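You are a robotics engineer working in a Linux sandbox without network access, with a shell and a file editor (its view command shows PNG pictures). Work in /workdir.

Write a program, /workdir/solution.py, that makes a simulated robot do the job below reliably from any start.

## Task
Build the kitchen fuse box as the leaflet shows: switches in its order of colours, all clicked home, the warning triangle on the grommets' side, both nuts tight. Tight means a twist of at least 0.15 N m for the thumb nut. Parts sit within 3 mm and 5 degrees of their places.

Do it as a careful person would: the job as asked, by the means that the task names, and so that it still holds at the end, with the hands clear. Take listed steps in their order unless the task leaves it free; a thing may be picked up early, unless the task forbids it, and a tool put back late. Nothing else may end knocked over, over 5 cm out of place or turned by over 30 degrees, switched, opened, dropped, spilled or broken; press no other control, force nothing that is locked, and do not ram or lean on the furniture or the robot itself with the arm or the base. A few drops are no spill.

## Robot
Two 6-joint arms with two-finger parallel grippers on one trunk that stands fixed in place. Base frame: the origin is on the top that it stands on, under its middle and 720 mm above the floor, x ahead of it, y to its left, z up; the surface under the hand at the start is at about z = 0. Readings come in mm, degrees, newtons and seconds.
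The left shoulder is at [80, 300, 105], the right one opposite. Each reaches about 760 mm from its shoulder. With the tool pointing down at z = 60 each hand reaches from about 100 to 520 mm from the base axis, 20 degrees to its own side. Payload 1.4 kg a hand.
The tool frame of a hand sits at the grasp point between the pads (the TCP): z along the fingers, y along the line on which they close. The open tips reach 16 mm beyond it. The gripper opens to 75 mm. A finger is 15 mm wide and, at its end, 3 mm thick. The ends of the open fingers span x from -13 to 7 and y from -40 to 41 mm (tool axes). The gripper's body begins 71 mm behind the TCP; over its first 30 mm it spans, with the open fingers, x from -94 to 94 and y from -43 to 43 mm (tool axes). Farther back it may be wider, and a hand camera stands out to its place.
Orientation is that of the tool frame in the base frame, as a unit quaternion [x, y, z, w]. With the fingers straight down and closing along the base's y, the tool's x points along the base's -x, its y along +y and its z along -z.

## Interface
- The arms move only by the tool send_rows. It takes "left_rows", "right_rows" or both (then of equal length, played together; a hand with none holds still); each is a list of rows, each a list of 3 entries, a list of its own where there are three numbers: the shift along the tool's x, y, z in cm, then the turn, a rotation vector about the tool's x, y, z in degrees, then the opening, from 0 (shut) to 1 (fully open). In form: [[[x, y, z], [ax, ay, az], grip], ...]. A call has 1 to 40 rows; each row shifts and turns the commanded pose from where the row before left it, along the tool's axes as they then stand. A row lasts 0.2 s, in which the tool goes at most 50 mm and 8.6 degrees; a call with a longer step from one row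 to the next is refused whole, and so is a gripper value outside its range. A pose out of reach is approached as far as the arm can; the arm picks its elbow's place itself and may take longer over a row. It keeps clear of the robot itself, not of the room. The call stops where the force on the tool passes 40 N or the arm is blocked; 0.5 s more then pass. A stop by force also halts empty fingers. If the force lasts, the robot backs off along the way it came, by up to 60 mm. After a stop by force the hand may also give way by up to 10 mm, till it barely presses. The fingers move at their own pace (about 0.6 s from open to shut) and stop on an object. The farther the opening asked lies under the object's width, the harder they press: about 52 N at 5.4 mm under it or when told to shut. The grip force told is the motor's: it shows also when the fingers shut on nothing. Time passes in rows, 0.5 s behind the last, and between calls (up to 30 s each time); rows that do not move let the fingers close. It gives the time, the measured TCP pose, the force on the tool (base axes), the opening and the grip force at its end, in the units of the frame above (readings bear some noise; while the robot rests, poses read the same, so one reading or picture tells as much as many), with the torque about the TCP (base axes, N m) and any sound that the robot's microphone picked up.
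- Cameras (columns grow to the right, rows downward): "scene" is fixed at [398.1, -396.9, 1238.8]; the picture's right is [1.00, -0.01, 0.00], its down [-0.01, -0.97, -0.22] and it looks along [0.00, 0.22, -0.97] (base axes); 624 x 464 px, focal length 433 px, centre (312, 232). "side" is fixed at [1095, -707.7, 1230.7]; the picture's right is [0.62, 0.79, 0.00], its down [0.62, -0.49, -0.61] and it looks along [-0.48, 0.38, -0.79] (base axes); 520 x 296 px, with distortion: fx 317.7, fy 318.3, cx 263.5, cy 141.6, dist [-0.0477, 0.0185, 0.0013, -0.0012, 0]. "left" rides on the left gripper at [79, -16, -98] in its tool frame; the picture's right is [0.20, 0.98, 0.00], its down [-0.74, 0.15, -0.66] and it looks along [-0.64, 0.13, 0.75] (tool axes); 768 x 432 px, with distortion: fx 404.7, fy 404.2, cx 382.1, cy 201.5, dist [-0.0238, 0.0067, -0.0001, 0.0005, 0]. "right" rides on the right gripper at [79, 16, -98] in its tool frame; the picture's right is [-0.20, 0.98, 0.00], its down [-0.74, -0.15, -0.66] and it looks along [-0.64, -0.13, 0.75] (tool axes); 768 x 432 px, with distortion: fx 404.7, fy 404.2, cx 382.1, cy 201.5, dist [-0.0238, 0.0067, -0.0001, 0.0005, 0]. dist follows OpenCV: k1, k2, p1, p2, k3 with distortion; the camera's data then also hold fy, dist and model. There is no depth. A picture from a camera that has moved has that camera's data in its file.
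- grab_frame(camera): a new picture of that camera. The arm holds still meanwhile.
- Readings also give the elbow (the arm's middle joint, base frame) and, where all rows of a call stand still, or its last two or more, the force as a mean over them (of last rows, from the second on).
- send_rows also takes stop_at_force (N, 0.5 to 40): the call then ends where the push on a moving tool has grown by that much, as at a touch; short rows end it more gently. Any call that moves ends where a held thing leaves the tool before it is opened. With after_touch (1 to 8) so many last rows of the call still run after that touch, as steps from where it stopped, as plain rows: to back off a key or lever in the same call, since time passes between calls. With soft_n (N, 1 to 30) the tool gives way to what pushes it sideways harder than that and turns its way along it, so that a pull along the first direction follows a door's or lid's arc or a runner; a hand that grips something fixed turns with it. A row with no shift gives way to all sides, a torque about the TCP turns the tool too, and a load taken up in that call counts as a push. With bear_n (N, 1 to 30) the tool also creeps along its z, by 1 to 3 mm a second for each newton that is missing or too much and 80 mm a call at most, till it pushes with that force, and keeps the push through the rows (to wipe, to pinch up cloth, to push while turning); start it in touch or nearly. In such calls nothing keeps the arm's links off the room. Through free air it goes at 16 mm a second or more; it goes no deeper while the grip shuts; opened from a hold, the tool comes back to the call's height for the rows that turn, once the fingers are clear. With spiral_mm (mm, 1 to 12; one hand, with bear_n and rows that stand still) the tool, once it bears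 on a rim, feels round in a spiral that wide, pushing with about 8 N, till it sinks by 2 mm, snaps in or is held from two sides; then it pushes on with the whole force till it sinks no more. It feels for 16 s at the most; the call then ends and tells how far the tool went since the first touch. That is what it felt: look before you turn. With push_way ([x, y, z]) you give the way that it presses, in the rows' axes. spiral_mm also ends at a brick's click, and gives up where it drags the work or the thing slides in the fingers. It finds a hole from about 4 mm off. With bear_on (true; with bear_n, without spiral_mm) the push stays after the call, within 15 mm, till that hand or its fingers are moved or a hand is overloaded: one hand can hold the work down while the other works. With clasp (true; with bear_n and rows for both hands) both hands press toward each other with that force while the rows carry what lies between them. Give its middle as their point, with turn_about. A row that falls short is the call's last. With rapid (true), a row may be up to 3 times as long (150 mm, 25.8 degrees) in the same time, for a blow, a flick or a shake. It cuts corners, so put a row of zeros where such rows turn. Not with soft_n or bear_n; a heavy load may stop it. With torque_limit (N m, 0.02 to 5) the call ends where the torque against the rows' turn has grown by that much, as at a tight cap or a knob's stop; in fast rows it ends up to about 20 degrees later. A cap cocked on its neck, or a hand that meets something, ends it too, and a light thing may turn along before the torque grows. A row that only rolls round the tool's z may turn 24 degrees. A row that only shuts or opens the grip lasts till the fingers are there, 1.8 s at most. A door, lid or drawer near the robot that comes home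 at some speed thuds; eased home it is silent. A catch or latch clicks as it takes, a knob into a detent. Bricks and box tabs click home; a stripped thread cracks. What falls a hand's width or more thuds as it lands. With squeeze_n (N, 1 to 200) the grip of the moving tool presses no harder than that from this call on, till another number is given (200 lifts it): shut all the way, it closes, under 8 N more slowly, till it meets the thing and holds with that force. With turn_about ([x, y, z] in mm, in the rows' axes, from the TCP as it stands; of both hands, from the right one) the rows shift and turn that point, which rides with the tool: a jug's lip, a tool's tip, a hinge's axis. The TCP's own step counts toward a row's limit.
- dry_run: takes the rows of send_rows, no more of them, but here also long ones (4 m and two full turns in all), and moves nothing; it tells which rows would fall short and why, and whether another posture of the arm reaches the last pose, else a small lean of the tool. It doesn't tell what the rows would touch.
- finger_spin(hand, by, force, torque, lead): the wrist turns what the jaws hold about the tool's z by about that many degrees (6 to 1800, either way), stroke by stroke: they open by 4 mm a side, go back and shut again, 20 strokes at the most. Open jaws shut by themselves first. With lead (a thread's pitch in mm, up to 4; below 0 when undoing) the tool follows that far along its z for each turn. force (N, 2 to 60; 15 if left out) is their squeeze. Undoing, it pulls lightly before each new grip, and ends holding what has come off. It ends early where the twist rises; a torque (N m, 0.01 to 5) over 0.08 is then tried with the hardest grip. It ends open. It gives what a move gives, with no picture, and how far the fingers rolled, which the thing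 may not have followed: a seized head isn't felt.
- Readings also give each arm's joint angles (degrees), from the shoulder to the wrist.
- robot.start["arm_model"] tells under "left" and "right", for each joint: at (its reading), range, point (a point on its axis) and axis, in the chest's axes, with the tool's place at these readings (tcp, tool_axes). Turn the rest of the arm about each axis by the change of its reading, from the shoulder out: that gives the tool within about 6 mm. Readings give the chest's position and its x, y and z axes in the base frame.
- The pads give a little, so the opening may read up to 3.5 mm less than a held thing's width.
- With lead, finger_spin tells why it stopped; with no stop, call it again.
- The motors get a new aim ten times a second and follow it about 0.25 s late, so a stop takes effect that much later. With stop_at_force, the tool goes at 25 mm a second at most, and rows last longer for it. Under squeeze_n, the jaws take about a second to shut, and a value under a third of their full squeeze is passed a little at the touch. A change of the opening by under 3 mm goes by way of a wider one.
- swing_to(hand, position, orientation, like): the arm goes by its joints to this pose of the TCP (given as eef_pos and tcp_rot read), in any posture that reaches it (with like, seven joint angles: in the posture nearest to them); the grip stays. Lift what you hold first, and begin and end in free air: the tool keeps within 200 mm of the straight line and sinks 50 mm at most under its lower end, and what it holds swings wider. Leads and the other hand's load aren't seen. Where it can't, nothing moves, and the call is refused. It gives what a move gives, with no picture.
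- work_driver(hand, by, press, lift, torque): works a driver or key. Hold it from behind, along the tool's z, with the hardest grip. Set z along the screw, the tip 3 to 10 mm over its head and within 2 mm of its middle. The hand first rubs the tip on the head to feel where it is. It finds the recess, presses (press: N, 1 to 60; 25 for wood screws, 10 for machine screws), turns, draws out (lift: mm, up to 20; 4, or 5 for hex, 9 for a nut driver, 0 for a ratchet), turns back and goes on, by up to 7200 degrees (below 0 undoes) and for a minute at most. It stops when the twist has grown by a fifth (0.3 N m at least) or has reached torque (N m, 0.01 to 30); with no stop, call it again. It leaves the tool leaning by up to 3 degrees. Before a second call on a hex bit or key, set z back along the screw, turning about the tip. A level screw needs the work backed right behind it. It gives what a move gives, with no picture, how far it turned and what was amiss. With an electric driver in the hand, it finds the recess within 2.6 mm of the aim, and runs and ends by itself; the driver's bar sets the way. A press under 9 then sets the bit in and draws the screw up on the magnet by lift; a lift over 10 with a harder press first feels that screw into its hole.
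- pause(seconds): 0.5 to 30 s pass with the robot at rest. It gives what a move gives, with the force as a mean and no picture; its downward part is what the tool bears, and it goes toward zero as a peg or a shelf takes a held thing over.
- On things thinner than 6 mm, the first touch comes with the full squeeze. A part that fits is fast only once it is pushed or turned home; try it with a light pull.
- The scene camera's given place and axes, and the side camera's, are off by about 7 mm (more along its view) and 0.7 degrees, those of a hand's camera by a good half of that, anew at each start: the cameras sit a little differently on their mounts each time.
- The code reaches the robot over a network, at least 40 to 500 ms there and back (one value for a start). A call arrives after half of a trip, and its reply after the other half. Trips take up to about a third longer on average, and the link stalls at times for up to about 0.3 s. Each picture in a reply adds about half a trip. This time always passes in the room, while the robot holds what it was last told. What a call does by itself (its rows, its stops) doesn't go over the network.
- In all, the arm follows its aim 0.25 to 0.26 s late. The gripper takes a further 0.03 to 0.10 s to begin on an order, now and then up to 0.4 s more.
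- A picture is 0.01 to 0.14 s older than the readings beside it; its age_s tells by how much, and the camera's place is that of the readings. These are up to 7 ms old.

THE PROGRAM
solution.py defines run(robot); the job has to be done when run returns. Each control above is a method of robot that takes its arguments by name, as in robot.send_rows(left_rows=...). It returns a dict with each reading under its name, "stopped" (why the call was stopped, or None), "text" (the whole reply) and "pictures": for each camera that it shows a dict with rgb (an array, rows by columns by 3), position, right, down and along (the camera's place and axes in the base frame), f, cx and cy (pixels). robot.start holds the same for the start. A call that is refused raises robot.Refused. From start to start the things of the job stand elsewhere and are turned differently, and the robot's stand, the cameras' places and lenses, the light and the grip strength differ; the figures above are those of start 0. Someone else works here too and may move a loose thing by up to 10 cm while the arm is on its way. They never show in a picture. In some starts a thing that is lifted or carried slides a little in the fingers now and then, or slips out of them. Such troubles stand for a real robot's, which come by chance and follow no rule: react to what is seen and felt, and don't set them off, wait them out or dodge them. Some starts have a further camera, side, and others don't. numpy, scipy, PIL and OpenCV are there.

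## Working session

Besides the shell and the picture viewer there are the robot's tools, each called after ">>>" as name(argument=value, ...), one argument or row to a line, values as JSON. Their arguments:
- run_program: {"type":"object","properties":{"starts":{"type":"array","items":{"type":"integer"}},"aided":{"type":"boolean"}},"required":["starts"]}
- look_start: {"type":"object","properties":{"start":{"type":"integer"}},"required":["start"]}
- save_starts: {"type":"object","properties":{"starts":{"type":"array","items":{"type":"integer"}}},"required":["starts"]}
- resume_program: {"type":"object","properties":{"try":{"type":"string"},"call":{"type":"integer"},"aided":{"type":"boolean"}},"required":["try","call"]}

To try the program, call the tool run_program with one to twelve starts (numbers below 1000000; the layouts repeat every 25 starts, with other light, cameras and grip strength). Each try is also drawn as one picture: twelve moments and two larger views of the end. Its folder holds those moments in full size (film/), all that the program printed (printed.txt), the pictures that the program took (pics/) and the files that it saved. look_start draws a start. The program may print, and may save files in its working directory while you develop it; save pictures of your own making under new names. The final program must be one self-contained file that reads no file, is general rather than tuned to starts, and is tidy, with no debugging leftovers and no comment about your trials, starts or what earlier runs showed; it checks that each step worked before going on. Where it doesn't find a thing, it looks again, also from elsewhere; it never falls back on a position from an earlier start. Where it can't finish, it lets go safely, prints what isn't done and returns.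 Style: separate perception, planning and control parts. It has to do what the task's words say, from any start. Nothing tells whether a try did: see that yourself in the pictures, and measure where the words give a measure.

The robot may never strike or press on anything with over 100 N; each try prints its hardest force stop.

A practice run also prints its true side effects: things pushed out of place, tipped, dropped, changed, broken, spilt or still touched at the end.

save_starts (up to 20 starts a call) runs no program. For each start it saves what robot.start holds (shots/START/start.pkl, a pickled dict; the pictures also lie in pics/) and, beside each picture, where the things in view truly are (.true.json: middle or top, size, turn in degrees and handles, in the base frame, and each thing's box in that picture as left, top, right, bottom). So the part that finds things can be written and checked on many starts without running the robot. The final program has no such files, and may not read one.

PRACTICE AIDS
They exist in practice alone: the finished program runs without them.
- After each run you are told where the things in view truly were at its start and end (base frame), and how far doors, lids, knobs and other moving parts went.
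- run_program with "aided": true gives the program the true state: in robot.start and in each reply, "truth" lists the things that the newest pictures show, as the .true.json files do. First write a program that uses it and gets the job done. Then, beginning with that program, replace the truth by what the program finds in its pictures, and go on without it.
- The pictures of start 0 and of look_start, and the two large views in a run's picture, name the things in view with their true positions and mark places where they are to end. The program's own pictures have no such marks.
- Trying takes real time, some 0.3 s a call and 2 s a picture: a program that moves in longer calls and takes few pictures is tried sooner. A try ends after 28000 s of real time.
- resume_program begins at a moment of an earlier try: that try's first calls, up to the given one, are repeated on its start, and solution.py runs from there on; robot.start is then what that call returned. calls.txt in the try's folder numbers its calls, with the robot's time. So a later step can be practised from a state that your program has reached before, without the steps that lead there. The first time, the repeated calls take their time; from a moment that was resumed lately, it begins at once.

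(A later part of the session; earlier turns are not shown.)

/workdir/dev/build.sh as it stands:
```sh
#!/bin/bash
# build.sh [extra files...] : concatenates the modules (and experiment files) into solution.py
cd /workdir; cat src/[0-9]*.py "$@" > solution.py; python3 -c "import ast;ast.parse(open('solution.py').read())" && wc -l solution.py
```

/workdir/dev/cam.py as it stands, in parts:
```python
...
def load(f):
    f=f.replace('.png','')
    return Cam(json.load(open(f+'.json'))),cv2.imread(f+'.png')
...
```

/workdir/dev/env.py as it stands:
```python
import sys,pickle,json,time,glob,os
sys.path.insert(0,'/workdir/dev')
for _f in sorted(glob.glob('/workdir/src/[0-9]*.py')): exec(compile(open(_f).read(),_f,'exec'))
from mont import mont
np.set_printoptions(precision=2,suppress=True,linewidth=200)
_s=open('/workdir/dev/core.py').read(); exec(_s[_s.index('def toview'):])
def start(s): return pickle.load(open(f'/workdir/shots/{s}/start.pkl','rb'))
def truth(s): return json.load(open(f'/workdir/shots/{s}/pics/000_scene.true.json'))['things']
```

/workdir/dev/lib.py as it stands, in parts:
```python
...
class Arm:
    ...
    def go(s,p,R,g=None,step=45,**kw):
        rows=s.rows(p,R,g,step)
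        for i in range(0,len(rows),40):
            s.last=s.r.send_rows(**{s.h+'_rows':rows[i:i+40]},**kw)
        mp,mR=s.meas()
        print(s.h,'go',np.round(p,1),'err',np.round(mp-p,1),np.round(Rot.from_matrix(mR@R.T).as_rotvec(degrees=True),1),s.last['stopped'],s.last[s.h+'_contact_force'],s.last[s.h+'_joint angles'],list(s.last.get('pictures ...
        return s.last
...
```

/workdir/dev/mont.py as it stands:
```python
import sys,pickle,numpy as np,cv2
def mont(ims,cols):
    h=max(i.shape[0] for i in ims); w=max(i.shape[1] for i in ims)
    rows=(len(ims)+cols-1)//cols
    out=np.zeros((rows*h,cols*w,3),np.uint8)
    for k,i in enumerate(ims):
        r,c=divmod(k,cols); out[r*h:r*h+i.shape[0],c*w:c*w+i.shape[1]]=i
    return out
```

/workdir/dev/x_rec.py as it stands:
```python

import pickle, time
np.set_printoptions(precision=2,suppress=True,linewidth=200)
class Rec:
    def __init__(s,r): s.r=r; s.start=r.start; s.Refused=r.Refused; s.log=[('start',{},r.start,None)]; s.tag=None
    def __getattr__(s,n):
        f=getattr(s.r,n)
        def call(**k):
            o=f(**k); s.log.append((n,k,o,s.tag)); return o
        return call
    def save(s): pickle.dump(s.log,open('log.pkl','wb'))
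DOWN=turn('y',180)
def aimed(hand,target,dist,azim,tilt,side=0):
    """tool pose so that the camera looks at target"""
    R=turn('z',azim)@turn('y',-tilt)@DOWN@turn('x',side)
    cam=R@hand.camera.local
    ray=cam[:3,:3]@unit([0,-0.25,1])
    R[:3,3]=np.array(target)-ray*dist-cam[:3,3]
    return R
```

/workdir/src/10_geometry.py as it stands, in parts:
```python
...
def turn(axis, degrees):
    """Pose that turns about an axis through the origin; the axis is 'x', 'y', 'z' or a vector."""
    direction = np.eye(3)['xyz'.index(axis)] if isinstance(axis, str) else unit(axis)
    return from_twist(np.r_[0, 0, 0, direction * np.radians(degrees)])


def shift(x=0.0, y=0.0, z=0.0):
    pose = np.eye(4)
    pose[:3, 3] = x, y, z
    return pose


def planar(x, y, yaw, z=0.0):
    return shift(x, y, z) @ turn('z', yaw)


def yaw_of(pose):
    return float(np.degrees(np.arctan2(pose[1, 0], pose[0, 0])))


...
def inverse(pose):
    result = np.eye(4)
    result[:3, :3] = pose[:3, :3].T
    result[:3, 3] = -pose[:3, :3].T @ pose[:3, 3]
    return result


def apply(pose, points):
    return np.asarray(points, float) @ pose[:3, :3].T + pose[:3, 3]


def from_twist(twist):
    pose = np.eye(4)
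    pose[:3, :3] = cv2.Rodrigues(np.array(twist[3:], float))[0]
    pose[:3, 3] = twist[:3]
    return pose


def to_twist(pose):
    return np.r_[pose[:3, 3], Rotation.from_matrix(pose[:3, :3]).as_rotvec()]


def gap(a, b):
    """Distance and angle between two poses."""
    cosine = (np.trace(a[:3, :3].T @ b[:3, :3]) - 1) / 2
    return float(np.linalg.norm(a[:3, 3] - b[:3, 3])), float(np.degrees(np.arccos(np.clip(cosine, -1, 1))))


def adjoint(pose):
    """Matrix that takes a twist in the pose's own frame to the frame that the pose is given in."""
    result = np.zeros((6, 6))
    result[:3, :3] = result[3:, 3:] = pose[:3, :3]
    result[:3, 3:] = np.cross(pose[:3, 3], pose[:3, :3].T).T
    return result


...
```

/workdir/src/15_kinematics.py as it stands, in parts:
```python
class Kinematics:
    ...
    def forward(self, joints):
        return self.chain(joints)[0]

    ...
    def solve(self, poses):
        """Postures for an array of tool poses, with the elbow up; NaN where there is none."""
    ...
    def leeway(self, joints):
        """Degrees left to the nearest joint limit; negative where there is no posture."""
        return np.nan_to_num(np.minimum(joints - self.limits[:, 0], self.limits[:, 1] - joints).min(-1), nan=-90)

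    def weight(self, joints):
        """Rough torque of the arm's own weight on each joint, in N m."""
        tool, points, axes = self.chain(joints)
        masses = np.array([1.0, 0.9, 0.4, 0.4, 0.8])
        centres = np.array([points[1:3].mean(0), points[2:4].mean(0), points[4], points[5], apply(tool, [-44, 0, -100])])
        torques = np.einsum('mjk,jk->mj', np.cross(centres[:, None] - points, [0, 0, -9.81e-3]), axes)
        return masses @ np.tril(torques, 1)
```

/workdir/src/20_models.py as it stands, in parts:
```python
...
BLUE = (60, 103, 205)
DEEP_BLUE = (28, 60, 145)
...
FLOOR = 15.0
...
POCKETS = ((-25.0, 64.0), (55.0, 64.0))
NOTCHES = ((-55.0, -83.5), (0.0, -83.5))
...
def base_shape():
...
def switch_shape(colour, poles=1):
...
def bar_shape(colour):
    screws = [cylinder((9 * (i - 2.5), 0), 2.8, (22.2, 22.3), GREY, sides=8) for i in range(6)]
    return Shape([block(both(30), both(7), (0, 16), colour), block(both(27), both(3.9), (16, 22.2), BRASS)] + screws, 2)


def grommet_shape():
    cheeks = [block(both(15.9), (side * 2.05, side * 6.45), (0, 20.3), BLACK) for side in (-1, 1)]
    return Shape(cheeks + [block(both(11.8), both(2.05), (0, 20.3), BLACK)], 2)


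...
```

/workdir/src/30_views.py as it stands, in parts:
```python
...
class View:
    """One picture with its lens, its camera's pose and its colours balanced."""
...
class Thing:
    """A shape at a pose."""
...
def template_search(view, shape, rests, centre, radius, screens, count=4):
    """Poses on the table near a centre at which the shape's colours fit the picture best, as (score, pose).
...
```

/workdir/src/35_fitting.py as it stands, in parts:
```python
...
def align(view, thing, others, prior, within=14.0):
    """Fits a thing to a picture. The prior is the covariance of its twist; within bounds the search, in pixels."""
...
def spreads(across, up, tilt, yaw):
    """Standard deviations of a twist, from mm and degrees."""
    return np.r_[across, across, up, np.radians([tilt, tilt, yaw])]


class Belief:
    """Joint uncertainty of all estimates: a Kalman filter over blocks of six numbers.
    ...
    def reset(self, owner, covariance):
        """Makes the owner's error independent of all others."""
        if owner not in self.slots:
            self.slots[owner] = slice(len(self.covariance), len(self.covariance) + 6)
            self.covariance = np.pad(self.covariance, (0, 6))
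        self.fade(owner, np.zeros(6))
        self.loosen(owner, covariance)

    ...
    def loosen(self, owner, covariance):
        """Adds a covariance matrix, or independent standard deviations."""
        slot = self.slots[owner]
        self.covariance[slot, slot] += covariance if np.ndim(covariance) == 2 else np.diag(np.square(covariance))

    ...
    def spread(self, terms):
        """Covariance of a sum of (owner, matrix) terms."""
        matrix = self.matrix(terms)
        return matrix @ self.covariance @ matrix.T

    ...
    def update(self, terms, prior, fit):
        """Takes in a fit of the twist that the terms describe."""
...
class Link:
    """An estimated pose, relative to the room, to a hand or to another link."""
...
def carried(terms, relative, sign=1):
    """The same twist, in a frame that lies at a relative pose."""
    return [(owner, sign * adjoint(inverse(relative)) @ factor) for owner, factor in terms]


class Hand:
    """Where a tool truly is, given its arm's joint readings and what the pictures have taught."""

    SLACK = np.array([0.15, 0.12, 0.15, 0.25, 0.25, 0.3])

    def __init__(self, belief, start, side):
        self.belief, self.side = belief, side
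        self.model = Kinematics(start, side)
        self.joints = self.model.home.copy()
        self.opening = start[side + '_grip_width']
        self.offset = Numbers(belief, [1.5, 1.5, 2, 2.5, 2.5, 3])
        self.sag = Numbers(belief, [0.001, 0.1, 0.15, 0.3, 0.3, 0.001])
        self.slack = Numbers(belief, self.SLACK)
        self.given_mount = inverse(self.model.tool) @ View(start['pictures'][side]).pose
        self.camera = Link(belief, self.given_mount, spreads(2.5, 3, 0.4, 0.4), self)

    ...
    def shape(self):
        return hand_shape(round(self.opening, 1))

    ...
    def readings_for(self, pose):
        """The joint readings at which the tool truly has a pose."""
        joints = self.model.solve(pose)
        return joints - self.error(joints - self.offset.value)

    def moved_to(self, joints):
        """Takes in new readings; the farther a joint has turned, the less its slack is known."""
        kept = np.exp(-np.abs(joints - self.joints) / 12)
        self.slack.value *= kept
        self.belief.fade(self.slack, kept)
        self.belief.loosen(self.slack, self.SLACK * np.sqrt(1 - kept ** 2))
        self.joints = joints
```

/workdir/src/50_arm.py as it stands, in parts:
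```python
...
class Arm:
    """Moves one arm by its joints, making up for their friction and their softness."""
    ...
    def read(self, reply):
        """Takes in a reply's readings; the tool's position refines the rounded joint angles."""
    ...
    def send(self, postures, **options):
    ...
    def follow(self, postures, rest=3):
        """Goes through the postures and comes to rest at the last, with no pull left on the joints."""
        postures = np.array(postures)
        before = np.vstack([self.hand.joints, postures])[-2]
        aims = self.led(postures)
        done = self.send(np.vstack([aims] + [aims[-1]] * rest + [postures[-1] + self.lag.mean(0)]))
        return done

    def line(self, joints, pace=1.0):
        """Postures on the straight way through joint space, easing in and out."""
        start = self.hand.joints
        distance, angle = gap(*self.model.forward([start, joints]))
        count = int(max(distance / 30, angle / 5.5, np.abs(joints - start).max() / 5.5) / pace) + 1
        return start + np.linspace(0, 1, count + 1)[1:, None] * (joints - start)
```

```bash
cd /workdir/dev && cat > t9.py <<'EOF'
from env import *
import types
from scipy.optimize import least_squares
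L=pickle.load(open('../runs/007_start0/log.pkl','rb')); st=L[0][2]
rows,mount,box=pickle.load(open('cal7.pkl','rb'))
b=Belief(); hand=Hand(b,st,'right'); arm=Arm(types.SimpleNamespace(start=st),hand); K=hand.model; R=[]
for n,k,o,t in L[1:]:
    if n=='send_rows': arm.read(o)
    else: R.append(hand.joints.copy())
print(len(rows),len(R))
for src in('pic','read'):
  for name,free in[('off',range(15)),('off+sag',range(19)),('off+sag+bl',range(25)),('off+sag+gain',list(range(19))+list(range(25,31))),('all',range(31))]:
    free=list(free)
    def res(y,pr=True):
        x=np.zeros(31); x[free]=y; out=[]; B=box@planar(*x[12:15])
        for (q,d,rel,H,t),qr in zip(rows,R):
            q=q if src=='pic' else qr
            cam=K.forward(q+x[:6]+np.r_[0,x[15:19],0]*K.weight(q)+x[19:25]*d+x[25:31]*(q-K.home)/100)@mount@from_twist(x[6:12]/[1,1,1,57.3,57.3,57.3])
            e=to_twist(inverse(cam@inverse(mount))@B@inverse(rel)@inverse(mount)); Rt=(cam@inverse(mount))[:3,:3]
            out.append(np.r_[Rt@e[:3],3*np.degrees(Rt@e[3:])])
        out=np.array(out)
        return np.r_[out.ravel(),x[:6]/5,x[6:9]/3,x[9:12]/.5,x[12:15]/30,x[15:]/2] if pr else out/[1,1,1,3,3,3]
    s=least_squares(res,np.zeros(len(free))); r=res(s.x,False)
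    print(src,name,r.std(0),'off',s.x[:6],'mnt',s.x[6:12],s.x[12:])
EOF
python3 t9.py | cut -c1-260
```

```text
34 38
pic off [0.29 0.37 0.26 0.1  0.12 0.1 ] off [-0.35 -0.13 -0.15 -2.92 -0.65  2.13] mnt [ 0.45  1.42 -1.55  0.11  0.07  0.06] [-2.26 -1.74  0.48]
pic off+sag [0.25 0.38 0.26 0.1  0.08 0.1 ] off [-0.36  0.23 -0.34 -2.81 -0.65  2.16] mnt [ 0.45  0.75 -0.67  0.11  0.06  0.04] [-2.55 -0.84  0.44 -0.05 -0.03  0.2   0.04]
pic off+sag+bl [0.25 0.38 0.26 0.1  0.08 0.09] off [-0.35  0.22 -0.37 -2.81 -0.65  2.16] mnt [ 0.47  0.76 -0.68  0.12  0.05  0.04] [-2.61 -0.8   0.45 -0.04 -0.03  0.19 -0.   -0.01 -0.01 -0.01 -0.01 -0.01 -0.02]
pic off+sag+gain [0.26 0.39 0.26 0.1  0.08 0.1 ] off [-0.35  0.39 -0.46 -2.79 -0.65  2.15] mnt [ 0.44  0.68 -0.6   0.12  0.06  0.04] [-2.61 -0.71  0.45 -0.06 -0.03  0.2   0.04 -0.03  0.22  0.13  0.15  0.   -0.05]
pic all [0.25 0.38 0.26 0.1  0.08 0.09] off [-0.35  0.34 -0.44 -2.79 -0.65  2.15] mnt [ 0.46  0.68 -0.59  0.12  0.05  0.04] [-2.66 -0.74  0.46 -0.05 -0.03  0.21  0.03 -0.01 -0.02 -0.01 -0.02 -0.01 -0.    0.01  0.19  0.16  0.28  0.04 -0.04]
read off [0.28 0.44 0.3  0.11 0.12 0.11] off [-0.31 -0.18 -0.07 -2.94 -0.65  2.06] mnt [-0.71  0.73 -2.31  0.11  0.    0.08] [-1.41 -3.33  0.54]
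read off+sag [0.24 0.45 0.29 0.11 0.09 0.11] off [-0.31  0.23  0.01 -2.86 -0.64  2.09] mnt [-0.7   0.11 -1.47  0.11 -0.02  0.06] [-1.74 -2.42  0.51 -0.06 -0.08  0.22 -0.01]
read off+sag+bl [0.24 0.45 0.29 0.11 0.08 0.11] off [-0.31  0.22 -0.1  -2.86 -0.65  2.09] mnt [-0.68  0.14 -1.48  0.12 -0.02  0.06] [-1.8  -2.34  0.51 -0.05 -0.06  0.2  -0.04 -0.02 -0.02 -0.   -0.01 -0.01 -0.02]
read off+sag+gain [0.24 0.45 0.29 0.1  0.08 0.11] off [-0.3   0.44 -0.16 -2.84 -0.65  2.08] mnt [-0.7   0.07 -1.43  0.12 -0.02  0.06] [-1.79 -2.24  0.5  -0.08 -0.07  0.21 -0.02 -0.07  0.27  0.1   0.1  -0.03 -0.06]
read all [0.24 0.45 0.29 0.1  0.08 0.1 ] off [-0.3   0.37 -0.2  -2.84 -0.65  2.08] mnt [-0.69  0.08 -1.43  0.12 -0.02  0.06] [-1.83 -2.28  0.52 -0.07 -0.06  0.21 -0.04 -0.02 -0.02 -0.01 -0.01 -0.01  0.   -0.02  0.22  0.1   0.18 -0.   -0.05]
```

```bash
cd /workdir/dev && cat > t10.py <<'EOF'
from env import *
import types
L=pickle.load(open('../runs/007_start0/log.pkl','rb')); st=L[0][2]
b=Belief(); hand=Hand(b,st,'right'); arm=Arm(types.SimpleNamespace(start=st),hand); K=hand.model; prev=hand.joints; E=[]
for n,k,o,t in L[1:]:
    if n=='send_rows':
        arm.read(o); dq=hand.joints-prev; want=t[1]-prev; prev=hand.joints
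        if t[0] in('go','small'): E.append([np.full(6,t[0]=='go'),np.sign(want),np.sign(want)*arm.lag[1]+t[1]-hand.joints,K.weight(hand.joints),np.abs(want),hand.joints])
E=np.array(E)
import PIL.Image
im=np.full((600,1800,3),255,np.uint8)
for j in range(6):
    go,s,lag,g,mag,q=E[:,:,j].T
    for row,xv in enumerate((g if j in(1,2,3,4) else q,np.arange(len(g)))):
        for a,l,gg,ss in zip((xv-xv.min())/np.ptp(xv),lag,go,s): cv2.circle(im,(int(300*j+15+270*a),int(300*row+295-abs(l)*140)),3,(0,0,255) if ss>0 else (255,0,0),-1 if gg else 1)
        for l in (0.5,1,1.5): cv2.line(im,(300*j,int(300*row+295-l*140)),(300*j+290,int(300*row+295-l*140)),(200,200,200))
    A=np.c_[s*0+1,s,g-g.mean(),s*(g-g.mean()),s*go]; c=np.linalg.lstsq(A,lag,rcond=None)[0]; print(j,c,(lag-A@c).std().round(2),g.min().round(1),g.max().round(1))
cv2.imwrite('../view/a.png',im)
EOF
python3 t10.py
```

```text
0 [-0.02  0.53  0.    0.   -0.01] 0.12 0.0 0.0
1 [-0.1   0.89 -0.04  0.1   0.1 ] 0.22 1.7 6.6
2 [-0.11  1.07  0.22 -0.03  0.1 ] 0.2 4.8 5.8
3 [-0.09  1.38 -0.17  0.29 -0.  ] 0.2 0.1 0.9
4 [-0.01  1.15 -0.03 -0.22 -0.  ] 0.12 -0.3 0.3
5 [   -0.04     0.73  2422.65 -1271.23     0.2 ] 0.21 -0.0 0.0
```

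View /workdir/view/a.png

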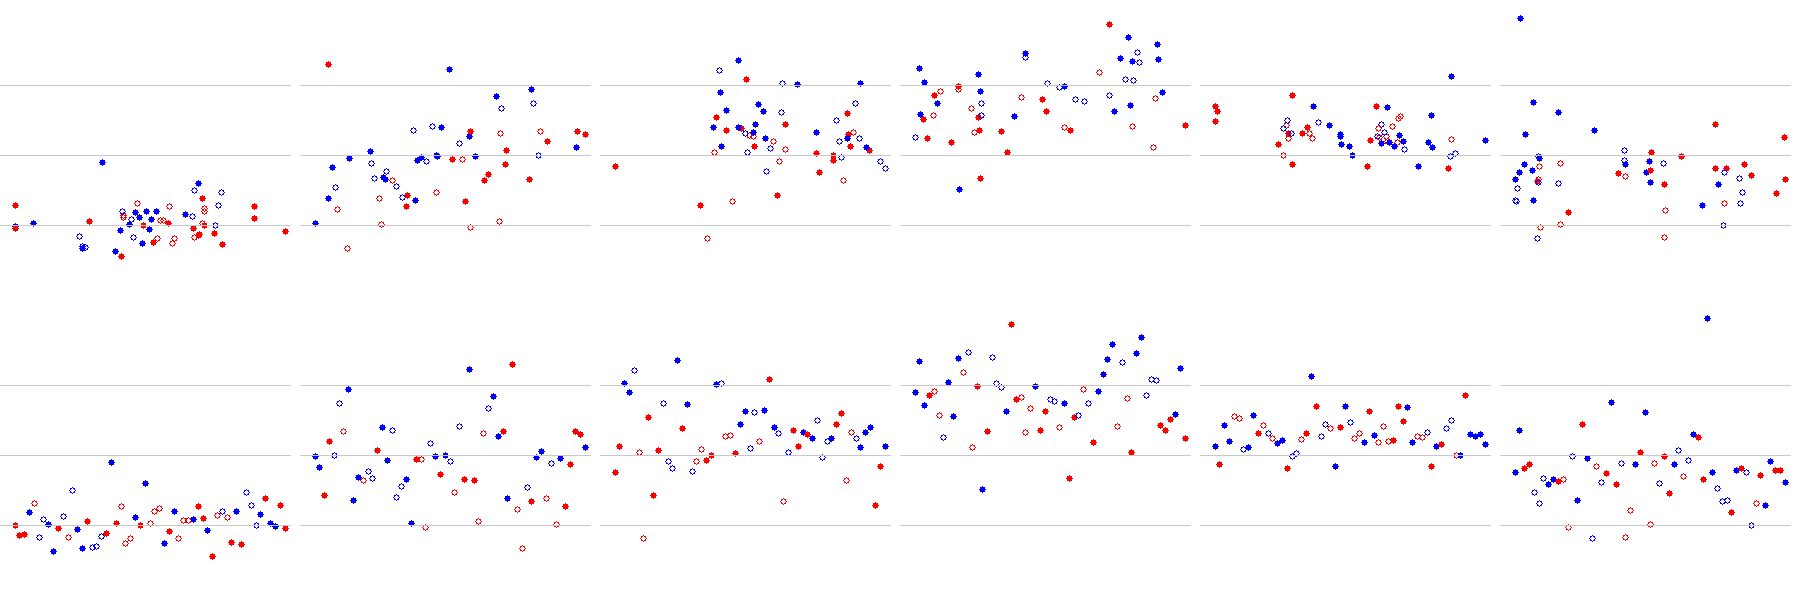

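```bash
cd /workdir/dev && cat > x1.py <<'EOF'
def run(robot):
    r=Rec(robot); b=Belief(); rng=np.random.default_rng(1)
    try:
        hand=Hand(b,r.start,'right'); arm=Arm(r,hand); K=hand.model
        def go(T,**k):
            q=K.solve(T); r.tag=('go',q); arm.follow(arm.line(q),**k)
        go(planar(330,-330,-5,150)@DOWN); go(planar(330,-420,-25,100)@DOWN); q0=hand.joints.copy()
        for a in np.r_[np.arange(0,3.5,.12),np.arange(3.5,-3.5,-.12),np.arange(-3.5,1,.12)]:
            r.tag=('ramp',q0+a); arm.send([q0+a])
        for k in range(5):
            r.tag=('wait',q0+a); arm.read(r.pause(seconds=2))
        for k in range(10):
            q=q0+rng.uniform(-1.5,1.5,6); w=np.array([.55,1.05,1.1,1.3,1.15,.85]); r.tag=('dither',q)
            arm.send([q+w*s for s in np.repeat(np.linspace(1.5,.6,14)*(-1)**np.arange(14),1+k%2)]+[q]); print('dither',hand.joints-q)
        for k in range(16):
            q=hand.joints+rng.uniform(-1,1,6); r.tag=('slow',q); q1=hand.joints; s=np.sign(q-q1)
            n=(3,8)[k%2]
            arm.send([q1+s*w*.75]+[q1+(q-q1)*t+s*w*(.75+.25*min(1,3*t)) for t in np.linspace(0,1,n+1)[1:]]+[q+s*w]*3+[q]); print('slow',n,(hand.joints-q)*s,q-q1)
    finally: r.save()
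EOF
./build.sh dev/x_rec.py dev/x1.py
cat > t10.py <<'EOF'
from env import *
import types
L=pickle.load(open(sorted(glob.glob('../runs/*/log.pkl'))[-1],'rb')); st=L[0][2]
b=Belief(); hand=Hand(b,st,'right'); arm=Arm(types.SimpleNamespace(start=st),hand); K=hand.model; E=[]
for n,k,o,t in L[1:]:
    arm.read(o)
    if t[0] in('ramp','wait'): E.append([t[1],hand.joints])
E=np.array(E); E-=E[0,0]
im=np.full((700,1800,3),255,np.uint8)
for j in range(6):
    ox,oy=600*(j%3)+300,350*(j//3)+175
    for l in np.arange(-1.5,1.6,.5): cv2.line(im,(ox-280,int(oy-l*100)),(ox+280,int(oy-l*100)),(200,200,200))
    P=np.c_[ox+E[:,0,j]*75,oy-(E[:,0,j]-E[:,1,j])*100].astype(np.int32); cv2.polylines(im,[P],False,(255,0,0))
    for q in P: cv2.circle(im,tuple(q),2,(0,0,255),-1)
cv2.imwrite('../view/a.png',im)
EOF
```

```text
1040 solution.py
```

>>> run_program(
  starts=[0],
  aided=true,
)

```text
start 0: the program ran to its end; ended at 237 s after 160 calls; force stops 0; side effects: none; picture: runs/008_start0/film.png
truly, at the start (base frame, mm): busbar comb middle [97.0, 127.0, 5.0], turned -54.0 degrees; cable grommet middle [178.0, -248.0, 10.0], turned 167.0 degrees; cable grommet middle [187.0, -358.0, 10.0], turned -32.0 degrees; fuse box cover middle [623.0, -469.0, 34.0], turned -174.0 degrees; red main switch middle [589.0, 159.0, 41.0], turned 19.0 degrees; surge protector base middle [449.0, 232.0, 29.0], turned 143.0 degrees; black leakage switch middle [173.0, 314.0, 41.0], turned 157.0 degrees; purple hob breaker middle [355.0, 99.0, 41.0], turned -87.0 degrees; blue oven breaker middle [298.0, -12.0, 41.0], turned -87.0 degrees; yellow socket breaker middle [361.0, 213.0, 41.0], turned -119.0 degrees; orange fridge breaker middle [349.0, 48.0, 41.0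], turned -86.0 degrees; green light breaker middle [397.0, 149.0, 41.0], turned -86.0 degrees; surge cartridge middle [237.0, 179.0, 12.0], turned 174.0 degrees; blue neutral bar middle [305.0, -387.0, 12.0], turned -61.0 degrees; green earth bar middle [526.0, 287.0, 12.0], turned -115.0 degrees; clear window middle [388.0, -568.0, 9.0], turned -18.0 degrees
truly, at the end (base frame, mm): busbar comb middle [97.0, 127.0, 5.0], turned -54.0 degrees; cable grommet middle [178.0, -248.0, 10.0], turned 167.0 degrees; cable grommet middle [187.0, -358.0, 10.0], turned -32.0 degrees; fuse box cover middle [623.0, -469.0, 34.0], turned -174.0 degrees; red main switch middle [589.0, 159.0, 41.0], turned 19.0 degrees; surge protector base middle [449.0, 232.0, 29.0], turned 143.0 degrees; black leakage switch middle [173.0, 314.0, 41.0], turned 157.0 degrees; purple hob breaker middle [355.0, 99.0, 41.0], turned -87.0 degrees; blue oven breaker middle [298.0, -12.0, 41.0], turned -87.0 degrees; yellow socket breaker middle [361.0, 213.0, 41.0], turned -119.0 degrees; orange fridge breaker middle [349.0, 48.0, 41.0], turned -86.0 degrees; green light breaker middle [397.0, 149.0, 41.0], turned -86.0 degrees; surge cartridge middle [237.0, 179.0, 12.0], turned 174.0 degrees; blue neutral bar middle [305.0, -387.0, 12.0], turned -61.0 degrees; green earth bar middle [526.0, 287.0, 12.0], turned -115.0 degrees; clear window middle [388.0, -568.0, 9.0], turned -18.0 degrees
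dither [ 0.16 -0.25  0.4  -0.21  0.27  0.13]
dither [-0.04  0.18 -0.06 -0.1   0.02 -0.01]
dither [-0.05 -0.14  0.01 -0.26  0.28 -0.  ]
dither [-0.    0.12 -0.04 -0.04  0.04 -0.04]
dither [-0.08 -0.28  0.17  0.07  0.21 -0.11]
dither [-0.03  0.45  0.15  0.19 -0.05 -0.15]
dither [-0.01 -0.05  0.06  0.41 -0.03  0.04]
dither [-0.06  0.34  0.38 -0.24 -0.05 -0.06]
dither [ 0.06 -0.12  0.17 -0.18  0.22 -0.01]
dither [-0.11  0.38  0.13  0.09  0.03 -0.11]
slow 3 [ 0.06 -0.53  0.04 -0.16 -0.06  0.37] [-0.45 -0.99  0.29  0.44  0.67 -0.44]
slow 8 [ 0.05  0.06  0.12 -0.03 -0.21  0.17] [-0.57  0.28  0.61  0.93 -0.7  -0.04]
slow 3 [-0.21 -0.16 -0.11 -0.31 -0.03 -0.04] [ 0.79 -0.15  0.18 -0.95  0.35  0.84]
slow 8 [-0.17  0.07  0.16 -0.04  0.07  0.13] [ 0.65  0.77  0.32 -0.51  0.54 -0.58]
slow 3 [-0.11 -0.82 -0.17 -0.41 -0.02  0.12] [ 0.66 -0.87  0.65 -0.67 -0.25 -0.37]
slow 8 [-0.18 -0.64  0.08 -0.3   0.03  0.34] [ 0.38 -0.64 -0.21 -0.99 -0.48 -0.16]
slow 3 [-0.14  0.11  0.21  0.23  0.12  0.17] [-0.79  0.27 -0.24  0.45  0.31 -0.14]
slow 8 [ 0.02 -0.11 -0.05 -0.23  0.18  0.08] [ 0.73  0.26  0.62 -0.32  0.09 -0.61]
slow 3 [-0.11 -0.48  0.13 -0.27  0.01 -0.13] [ 0.99 -0.51 -0.49 -0.85 -0.48  0.53]
slow 8 [-0.13 -0.67  0.43 -0.15 -0.01  0.22] [ 0.4  -0.74 -0.25 -0.16  0.33 -0.09]
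slow 3 [ 0.05 -0.29  0.12 -0.06 -0.09  0.03] [ 0.17  0.68  0.45 -0.27 -0.1  -0.26]
slow 8 [ 0.01 -0.45  0.54 -0.24 -0.07  0.25] [-0.78 -0.59 -0.43 -0.37 -0.37  0.15]
slow 3 [-0.04 -0.24  0.21 -0.13  0.2   0.06] [0.94 0.55 0.58 0.52 0.19 0.84]
slow 8 [ 0.02  0.19  0.22  0.03 -0.17 -0.03] [ 0.38  0.   -0.85 -0.02 -0.57 -0.73]
slow 3 [-0.1  -0.25 -0.15 -0.12  0.14 -0.1 ] [ 0.01  0.57 -0.41  0.54  0.05 -0.7 ]
slow 8 [-0.06 -0.17  0.09  0.03 -0.27  0.33] [ 0.93 -0.2  -0.41  0.69 -0.75  0.47]
```

```bash
cd /workdir/dev && python3 t10.py
```

```text
(no output)
```

View /workdir/view/a.png

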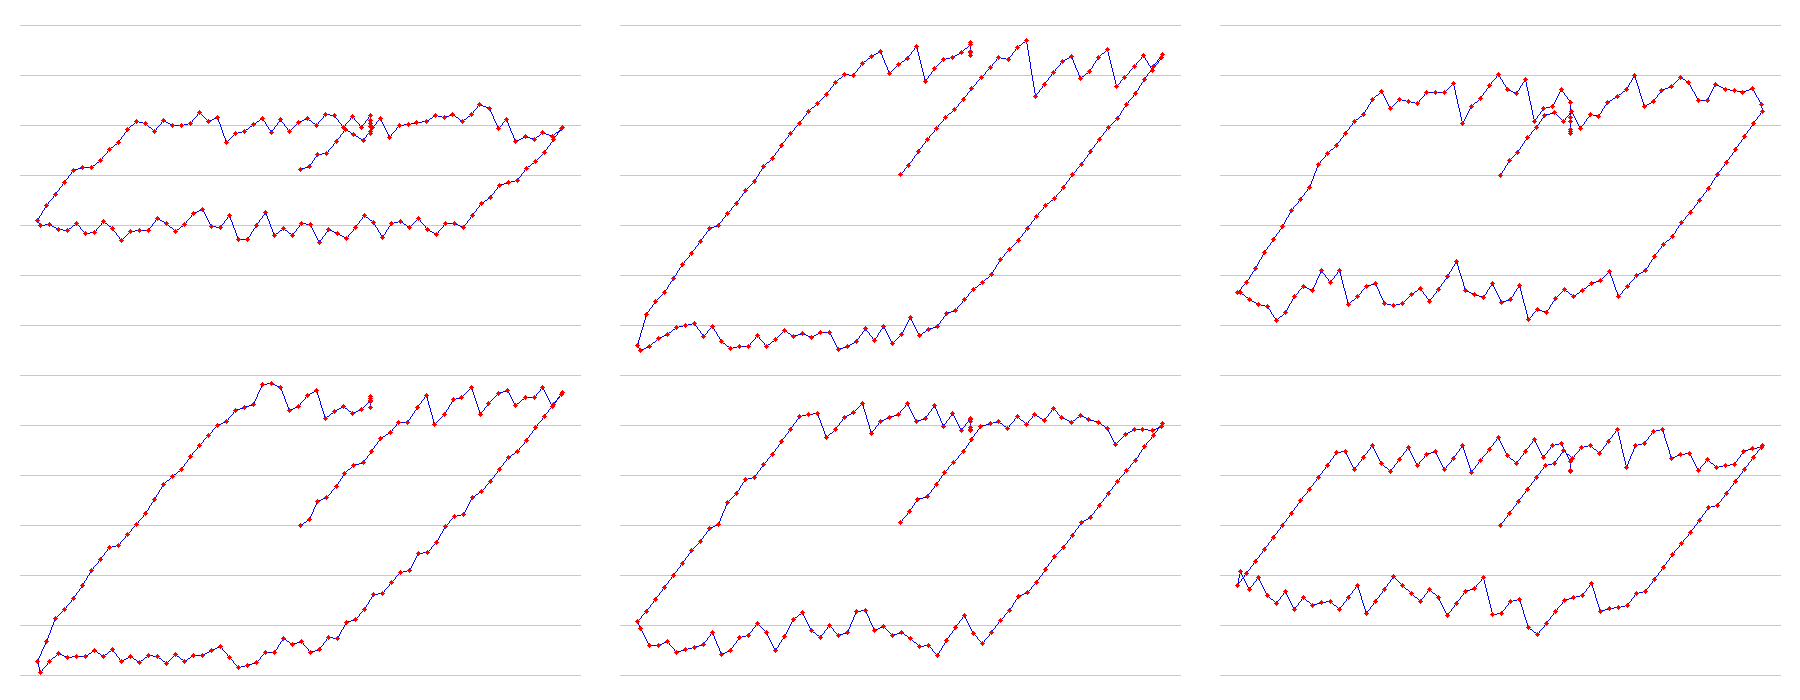

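```bash
cd /workdir/src
python3 - <<'EOF'
s=open('35_fitting.py').read()
s=s.replace("SLACK = np.array([0.15, 0.12, 0.15, 0.25, 0.25, 0.3])","SLACK = np.array([0.06, 0.06, 0.08, 0.12, 0.12, 0.12])")
s=s.replace("[0.001, 0.1, 0.15, 0.3, 0.3, 0.001]","[0.001, 0.07, 0.07, 0.25, 0.25, 0.001]")
s=s.replace("        self.given_mount = inverse(self.model.tool) @ View(start['pictures'][side]).pose\n        self.camera = Link(belief, self.given_mount, spreads(2.5, 3, 0.4, 0.4), self)","        mount = inverse(self.model.tool) @ View(start['pictures'][side]).pose\n        self.camera = Link(belief, mount, spreads(2.5, 3, 0.4, 0.4), self)")
open('35_fitting.py','w').write(s)
EOF
cat > 50_arm.py <<'EOF'

# ======================================================================================================
# Control: one arm
# ======================================================================================================


class Trouble(Exception):
    """A step did not go as planned."""


class Friction:
    """Learns how far each joint's aim has to lead it, by direction and load."""

    def __init__(self):
        self.factors = np.array([[0, -0.1, -0.1, -0.05, 0, 0], [0.52, 0.95, 1.05, 1.3, 1.12, 0.8],
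                                 [0, -0.04, 0, 0, 0, 0], [0, 0.1, 0.1, 0.3, 0, 0]]).T
        self.covariance = np.tile(np.diag([0.2, 0.25, 0.05, 0.05]) ** 2, (6, 1, 1))

    @staticmethod
    def features(directions, weight):
        load = weight - [0, 4.2, 5.2, 0.2, 0, 0]
        return np.stack([np.ones(6), directions, load, directions * load], 1)

    def lead(self, directions, weight):
        return (self.features(directions, weight) * self.factors).sum(1)

    def learn(self, directions, weight, lags):
        self.covariance += np.diag([0.035, 0.025, 0, 0]) ** 2
        for joint, features in enumerate(self.features(directions, weight)):
            if directions[joint]:
                link = self.covariance[joint] @ features
                gain = link / (features @ link + 0.18 ** 2)
                self.factors[joint] += gain * np.clip(lags[joint] - features @ self.factors[joint], -0.6, 0.6)
                self.covariance[joint] -= np.outer(gain, link)


class Arm:
    """Moves one arm by its joints, making up for their friction and their softness."""

    STIFFNESS = np.array([80.0, 80.0, 80.0, 10.0, 10.0, 10.0])
    JUMP = np.array([0.09, 0.17, 0.17, 0.14, 0.12, 0.15])

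    def __init__(self, robot, hand):
        self.robot, self.hand, self.side, self.model = robot, hand, hand.side, hand.model
        self.aim = self.model.tool.copy()
        self.grip = 1.0
        self.friction = Friction()
        self.reply = robot.start

    def read(self, reply):
        """Takes in a reply's readings; the tool's position refines the rounded joint angles."""
        self.reply = reply
        joints = np.array(reply[self.side + '_joint angles'])[self.model.USED]
        tool = self.model.forward(joints)
        jacobian = tool[:3, :3] @ self.model.jacobian(joints)[:3]
        miss = np.array(reply[self.side + '_eef_pos']) - tool[:3, 3]
        self.hand.moved_to(joints + jacobian.T @ np.linalg.solve(jacobian @ jacobian.T + 6 * np.eye(3), miss))
        self.hand.opening = reply[self.side + '_grip_width']
        if 'commanded pose is now the measured one' in reply['text']:
            self.aim = self.model.forward(self.hand.joints)

    def rows(self, postures, start):
        """Rows that take the commanded pose through the postures."""
        rows = []
        for pose in self.model.forward(np.clip(postures, *(self.model.limits + [0.7, -0.7]).T)):
            count = int(max(gap(start, pose)[0] / 48, gap(start, pose)[1] / 8.4)) + 1
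            for remaining in range(count, 0, -1):
                step = to_twist(inverse(start) @ pose) / remaining
                rows.append([(step[:3] / 10).tolist(), np.degrees(step[3:]).tolist(), float(self.grip)])
                start = start @ from_twist(step)
        return rows

    def send(self, postures, **options):
        rows = self.rows(postures, self.aim)
        for first in range(0, len(rows), 40):
            batch = rows[first:first + 40]
            reply = self.robot.send_rows(**{self.side + '_rows': batch}, **options)
            for move, rotation, _ in batch:
                self.aim = self.aim @ from_twist(np.r_[np.array(move) * 10, np.radians(rotation)])
            self.read(reply)
            if reply['stopped']:
                return False
        return True

    def lead(self, joints, directions=0.0):
        return self.friction.lead(np.zeros(6) + directions, self.model.weight(joints))

    def follow(self, postures, learn=True):
        """Goes through the postures and comes to rest at the last, with no pull left on the joints."""
        path = np.vstack([self.hand.joints, postures])
        directions = np.clip(np.diff(path, axis=0) / 0.03, -1, 1)
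        aims = [joints + self.lead(joints, way) for joints, way in zip(path[1:], directions)]
        first = path[0] + self.lead(path[0], 0.8 * directions[0])
        done = self.send([first] + aims + [aims[-1]] * 3 + [path[-1] + self.lead(path[-1])])
        if done and learn:
            run = path[-1] - path[max(0, len(path) - 5)]
            sure = (np.abs(run) > 0.5) & (run * directions[-1] >= np.abs(run))
            self.friction.learn(np.where(sure, directions[-1], 0), self.model.weight(path[-1]), aims[-1] - self.hand.joints)
        return done

    def line(self, joints, pace=1.0):
        """Postures on the straight way through joint space, easing in and out."""
        start = self.hand.joints
        distance, angle = gap(*self.model.forward([start, joints]))
        count = int(max(distance / 30, angle / 5.5, np.abs(joints - start).max() / 5.5) / pace) + 1
        return start + np.linspace(0, 1, count + 1)[1:, None] * (joints - start)

    def straight(self, pose, step=12.0):
        """Moves the tool along a straight line to where it truly has the pose."""
        start = self.hand.pose
        count = int(max(gap(start, pose)[0] / step, gap(start, pose)[1] / step * 4)) + 1
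        twist = to_twist(inverse(start) @ pose)
        return self.follow([self.hand.readings_for(start @ from_twist(twist * (k + 1) / count)) for k in range(count)])

    def settle(self, pose, point, tolerance, tries=10):
        """Nudges the tool to a pose with as few joints as will do, since each moves in small jumps.

        What counts is the error at a point of the tool's frame; the tolerance is a twist in the room's axes.
        """
        subsets = np.array(list(itertools.product([False, True], repeat=6))[1:])
        for attempt in range(tries + 1):
            here = self.hand.pose @ shift(*point)
            scale = np.kron(np.eye(2), here[:3, :3]) / tolerance[:, None]
            error = scale @ to_twist(inverse(here) @ pose @ shift(*point))
            if np.abs(error).max() < 1 + 0.05 * attempt or attempt == tries:
                return float(np.abs(error).max())
            jacobian = scale @ adjoint(shift(*np.negative(point))) @ self.model.jacobian(self.hand.joints)
            options = []
            for subset in subsets:
                step = np.zeros(6)
                step[subset] = np.linalg.lstsq(jacobian[:, subset], error, rcond=None)[0]
                step = np.sign(step) * np.maximum(np.abs(step), 1.3 * self.JUMP)
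                options.append((((error - jacobian @ step) ** 2).sum() + ((jacobian * self.JUMP * subset) ** 2).sum(), step))
            step = min(options, key=lambda option: option[0])[1]
            start = self.hand.joints
            aim = start + step + self.lead(start, np.sign(step))
            kick = np.sign(step) * np.maximum(0.45 - np.abs(step), 0)
            self.send([aim + kick, aim, aim, start + step + self.lead(start)])

    def push(self, joints, force, point):
        """What to add to the aim of the joints so that a point of the tool pushes with a force (room's axes)."""
        tool = self.model.forward(joints + self.hand.error(joints))
        force = tool[:3, :3].T @ force
        torques = np.degrees(self.model.jacobian(joints)).T @ np.r_[force, np.cross(point, force)] / 1000
        return np.degrees(torques / self.STIFFNESS)

    def set_grip(self, opening, **options):
        self.grip = float(np.clip(opening / 75.3, 0, 1))
        self.read(self.robot.send_rows(**{self.side + '_rows': [[[0, 0, 0], [0, 0, 0], self.grip]]}, **options))
EOF
cd ../dev && cat > x_h.py <<'EOF'

def fmt(t): return np.round(np.array(t)*[1,1,1,57.3,57.3,57.3],2)
class Part(Link):
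    def __init__(s,b,name,shape,pose,sp,parent=None): Link.__init__(s,b,pose,sp,parent); s.name=name; s.shape=shape
    @property
    def middle(s): return apply(s.pose,s.shape.middle)
class X:
    def __init__(s,robot,side='right'):
        s.r=Rec(robot); s.b=Belief(); s.hand=Hand(s.b,robot.start,side); s.arm=Arm(s.r,s.hand); s.parts=[]; s.side=side; s.n=0
    def go(s,T,pace=1):
        q=s.hand.readings_for(T); assert s.hand.model.leeway(q)>2,(q,T)
        ok=s.arm.follow(s.arm.line(q,pace)); assert ok,s.arm.reply['text']
        assert 'out of reach' not in s.arm.reply['text'],s.arm.reply['text']
    def view(s):
        v=View(s.r.grab_frame(camera=s.side)['pictures'][s.side]); v.pose=s.hand.camera.pose; return v
    def others(s,p): return [Thing(s.hand.shape,s.hand.pose)]+[Thing(o.shape,o.pose) for o in s.parts if o is not p]
    def fit(s,v,p,within=14):
        v.pose=s.hand.camera.pose
        terms=p.terms()+carried(s.hand.camera.terms(),inverse(v.pose)@p.pose,-1); S=s.b.spread(terms)+np.diag(spreads(.1,.1,.05,.05)**2)
        g=align(v,Thing(p.shape,p.pose),s.others(p),S,within)
        if g.good: s.b.update(terms,S,g)
        v.pose=s.hand.camera.pose
        print('  fit',p.name,g,fmt(g.twist),'' if g.good else 'BAD'); return g
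    def fingers(s,v):
        terms=carried(s.hand.camera.terms()[-1:],inverse(s.hand.camera.local),-1); S=s.b.spread(terms)+np.diag(spreads(.15,.15,.05,.05)**2)
        f=align(v,Thing(s.hand.shape,s.hand.pose),[],S)
        if f.good: s.b.update(terms,S,f)
        v.pose=s.hand.camera.pose
    def find(s,v,name,shape,xy,rests=None,rad=40):
        r=template_search(v,shape,rests or [turn('z',a) for a in range(0,360,10)],np.array(xy,float),rad,s.others(None))
        p=Part(s.b,name,shape,r[0][1],spreads(10,.2,.2,8)); s.parts.append(p); s.fit(v,p,6); print(name,p.pose[:3,3],yaw_of(p.pose)); return p
    def calibrate(s):
        for i,T in enumerate([planar(330,-250,15,215)@turn('y',-22)@DOWN,planar(300,-240,50,160)@turn('y',-5)@DOWN,planar(340,-190,-20,170)@turn('y',-10)@DOWN,planar(350,-230,95,160)@turn('y',-8)@DOWN@turn('x',-12)]):
            s.go(T); v=s.view(); s.fingers(v)
            if i==0: s.box=s.find(v,'box',base_shape(),(322,-193),[turn('z',a) for a in range(-102,-77,3)],60); s.b.reset(s.box,spreads(10,.2,.1,3)) if 0 else None
            else: s.fit(v,s.box)
        print(s.hand.offset.value)
    def choose(s,options):
        return max(options,key=lambda o:min(s.hand.model.leeway(s.hand.readings_for(o[0])),6)+min(s.hand.model.leeway(s.hand.readings_for(o[1])),6)+.01*s.hand.model.leeway(s.hand.readings_for(o[1])))
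    def pick(s,p,G,width,up=45,squeeze=200,look=True):
        a=s.arm; a.grip=min(1,(width+16)/75.3)
        s.go(shift(z=up)@p.pose@G)
        if look: s.fit(s.view(),p)
        a.straight(shift(z=12)@p.pose@G); a.straight(p.pose@G,4); e=a.settle(p.pose@G,[0,0,12],spreads(.8,.8,1,1))
        print('at grasp',e,fmt(to_twist(inverse(p.pose@G)@s.hand.pose)))
        q=s.hand.joints; a.set_grip(0,squeeze_n=squeeze); print('width',s.hand.opening,a.reply[s.side+'_grasp_force'],s.hand.joints-q)
        d=to_twist(inverse(p.pose@G)@s.hand.pose); d[[1,3,5]]=0
        p.parent=s.hand; p.local=inverse(G@from_twist(d)); R=np.kron(np.eye(2),p.local[:3,:3].T)
        s.slipcov=adjoint(inverse(p.local))@np.diag(np.r_[1,.3,1,np.radians([.7,2,.7])]**2)@adjoint(inverse(p.local)).T
        s.b.reset(p,s.slipcov); a.straight(shift(z=up)@s.hand.pose)
    def hover(s,p,seat,h,tol=.5):
        for k in range(2):
            T=lambda:shift(z=h)@s.box.pose@seat@inverse(p.local)
            s.arm.straight(T(),6); v=s.view(); s.b.loosen(p,s.slipcov*.5); s.fit(v,s.box); s.fit(v,p)
        n=len(s.r.log); e=s.arm.settle(T(),p.local[:3,3],spreads(tol,1,.7,.7)); print('hover',e,len(s.r.log)-n,s.off(p,seat))
    def off(s,p,seat): return fmt(to_twist(inverse(s.box.pose@seat)@p.pose))
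    def say(s,tag,p,seat):
        rp=s.arm.reply; print(tag,s.off(p,seat),'F',rp[s.side+'_contact_force'],'w',s.hand.opening,rp['stopped'],{k:v for k,v in rp.items() if 'sound' in k or 'heard' in k or 'micro' in k},[l for l in rp['text'].split('\n') if ':' not in l or 'click' in l])
    def press(s,p,seat,forces,h0,dx=(0,0)):
        a=s.arm; T=lambda h:shift(z=h)@s.box.pose@shift(*dx)@seat@inverse(p.local)
        a.follow([s.hand.readings_for(T(h)) for h in np.linspace(h0,0,int(h0/2)+1)[1:]],learn=False); s.say('down',p,seat)
        for F in forces:
            h=s.off(p,seat)[2]; q=s.hand.readings_for(T(h-1)); c=q+a.push(q,np.array([0,0,-F]),p.local[:3,3])
            a.send([c+a.lead(q,k*.7) for k in(1,-1,1,-1,0)]); s.say(f'F={F}',p,seat)
        q=s.hand.joints; a.send([q+a.lead(q)]*2); s.say('off',p,seat)
    def release(s,p,width,up=40):
        s.arm.set_grip(width+6); p.local=inverse(s.box.pose)@p.pose; p.parent=s.box; s.b.reset(p,spreads(1,1,1,1))
        s.arm.straight(shift(z=up)@s.hand.pose,8); s.arm.set_grip(75); v=s.view(); s.fit(v,s.box); s.fit(v,p); print('placed',p.name,p.local[:3,3],yaw_of(p.local),p.local[:2,2]*57)
def grasp(x,y,tipz,yaw,pitch=0): return planar(x,y,yaw,tipz)@turn('y',-pitch)@DOWN@shift(z=-16)
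EOF
cat > x1.py <<'EOF'
def run(robot):
    x=X(robot)
    try:
        x.calibrate(); a=x.arm
        x.go(planar(310,-340,-40,150)@DOWN); v=x.view()
        bar=x.find(v,'bar',bar_shape(DEEP_BLUE),(305,-387))
        seat=shift(*POCKETS[0],FLOOR)
        _,_,G,seat=x.choose([(bar.pose@grasp(0,0,8,y),x.box.pose@seat@turn('z',k)@grasp(0,0,8,y),grasp(0,0,8,y),seat@turn('z',k)) for y in(0,180) for k in(0,180)])
        x.pick(bar,G,14); x.go(shift(z=100)@x.hand.pose if 0 else shift(z=150-x.hand.pose[2,3])@x.hand.pose)
        x.go(planar(320,-200,60,160)@DOWN); x.go(shift(z=80)@x.box.pose@seat@G)
        x.hover(bar,seat,10); x.press(bar,seat,[3,6,10,15,20,25,30],10); x.release(bar,14,60)
        x.go(planar(300,-230,20,160)@DOWN);x.go(planar(260,-330,-60,120)@DOWN@turn('z',0)); x.go(planar(215,-330,-130,120)@DOWN); v=x.view()
        g=x.find(v,'grommet',grommet_shape(),(187,-358)); seat=shift(*NOTCHES[1],FLOOR)
        _,_,G,seat=x.choose([(g.pose@grasp(0,0,8,y),x.box.pose@seat@turn('z',k)@grasp(0,0,8,y),grasp(0,0,8,y),seat@turn('z',k)) for y in(0,180) for k in(0,180)])
        x.pick(g,G,13,60); x.go(shift(z=150-x.hand.pose[2,3])@x.hand.pose); x.go(shift(z=120)@x.box.pose@seat@G); x.go(shift(z=50)@x.box.pose@seat@G)
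        x.hover(g,seat,25); x.press(g,seat,[3,6,10,15,20,25,30],25); x.release(g,13,60)
        x.go(shift(z=150-x.hand.pose[2,3])@x.hand.pose)
        x.go(planar(290,-110,70,160)@turn('y',-10)@DOWN); v=x.view()
        k=x.find(v,'blue',switch_shape(BLUE),(298,-12)); seat=shift(27,0,FLOOR+1)
        _,_,G=x.choose([(k.pose@grasp(0,0,62,y,15)@shift(3),x.box.pose@seat@grasp(0,0,62,y,15),grasp(0,0,62,y,15)@shift(3)) for y in(0,180)])
        x.pick(k,G,45,45); x.go(shift(z=60)@x.box.pose@seat@G)
        x.hover(k,seat,11); x.press(k,seat,[3,6,10,15,20,25,30],11); x.release(k,45,40)
        x.go(planar(300,-230,40,160)@DOWN); v=x.view(); x.fit(v,x.box)
        for p in (bar,g,k): x.fit(v,p); print(p.name,p.local[:3,3])
    finally: x.r.save()
EOF
./build.sh dev/x_rec.py dev/x_h.py dev/x1.py
```

```text
1188 solution.py
```

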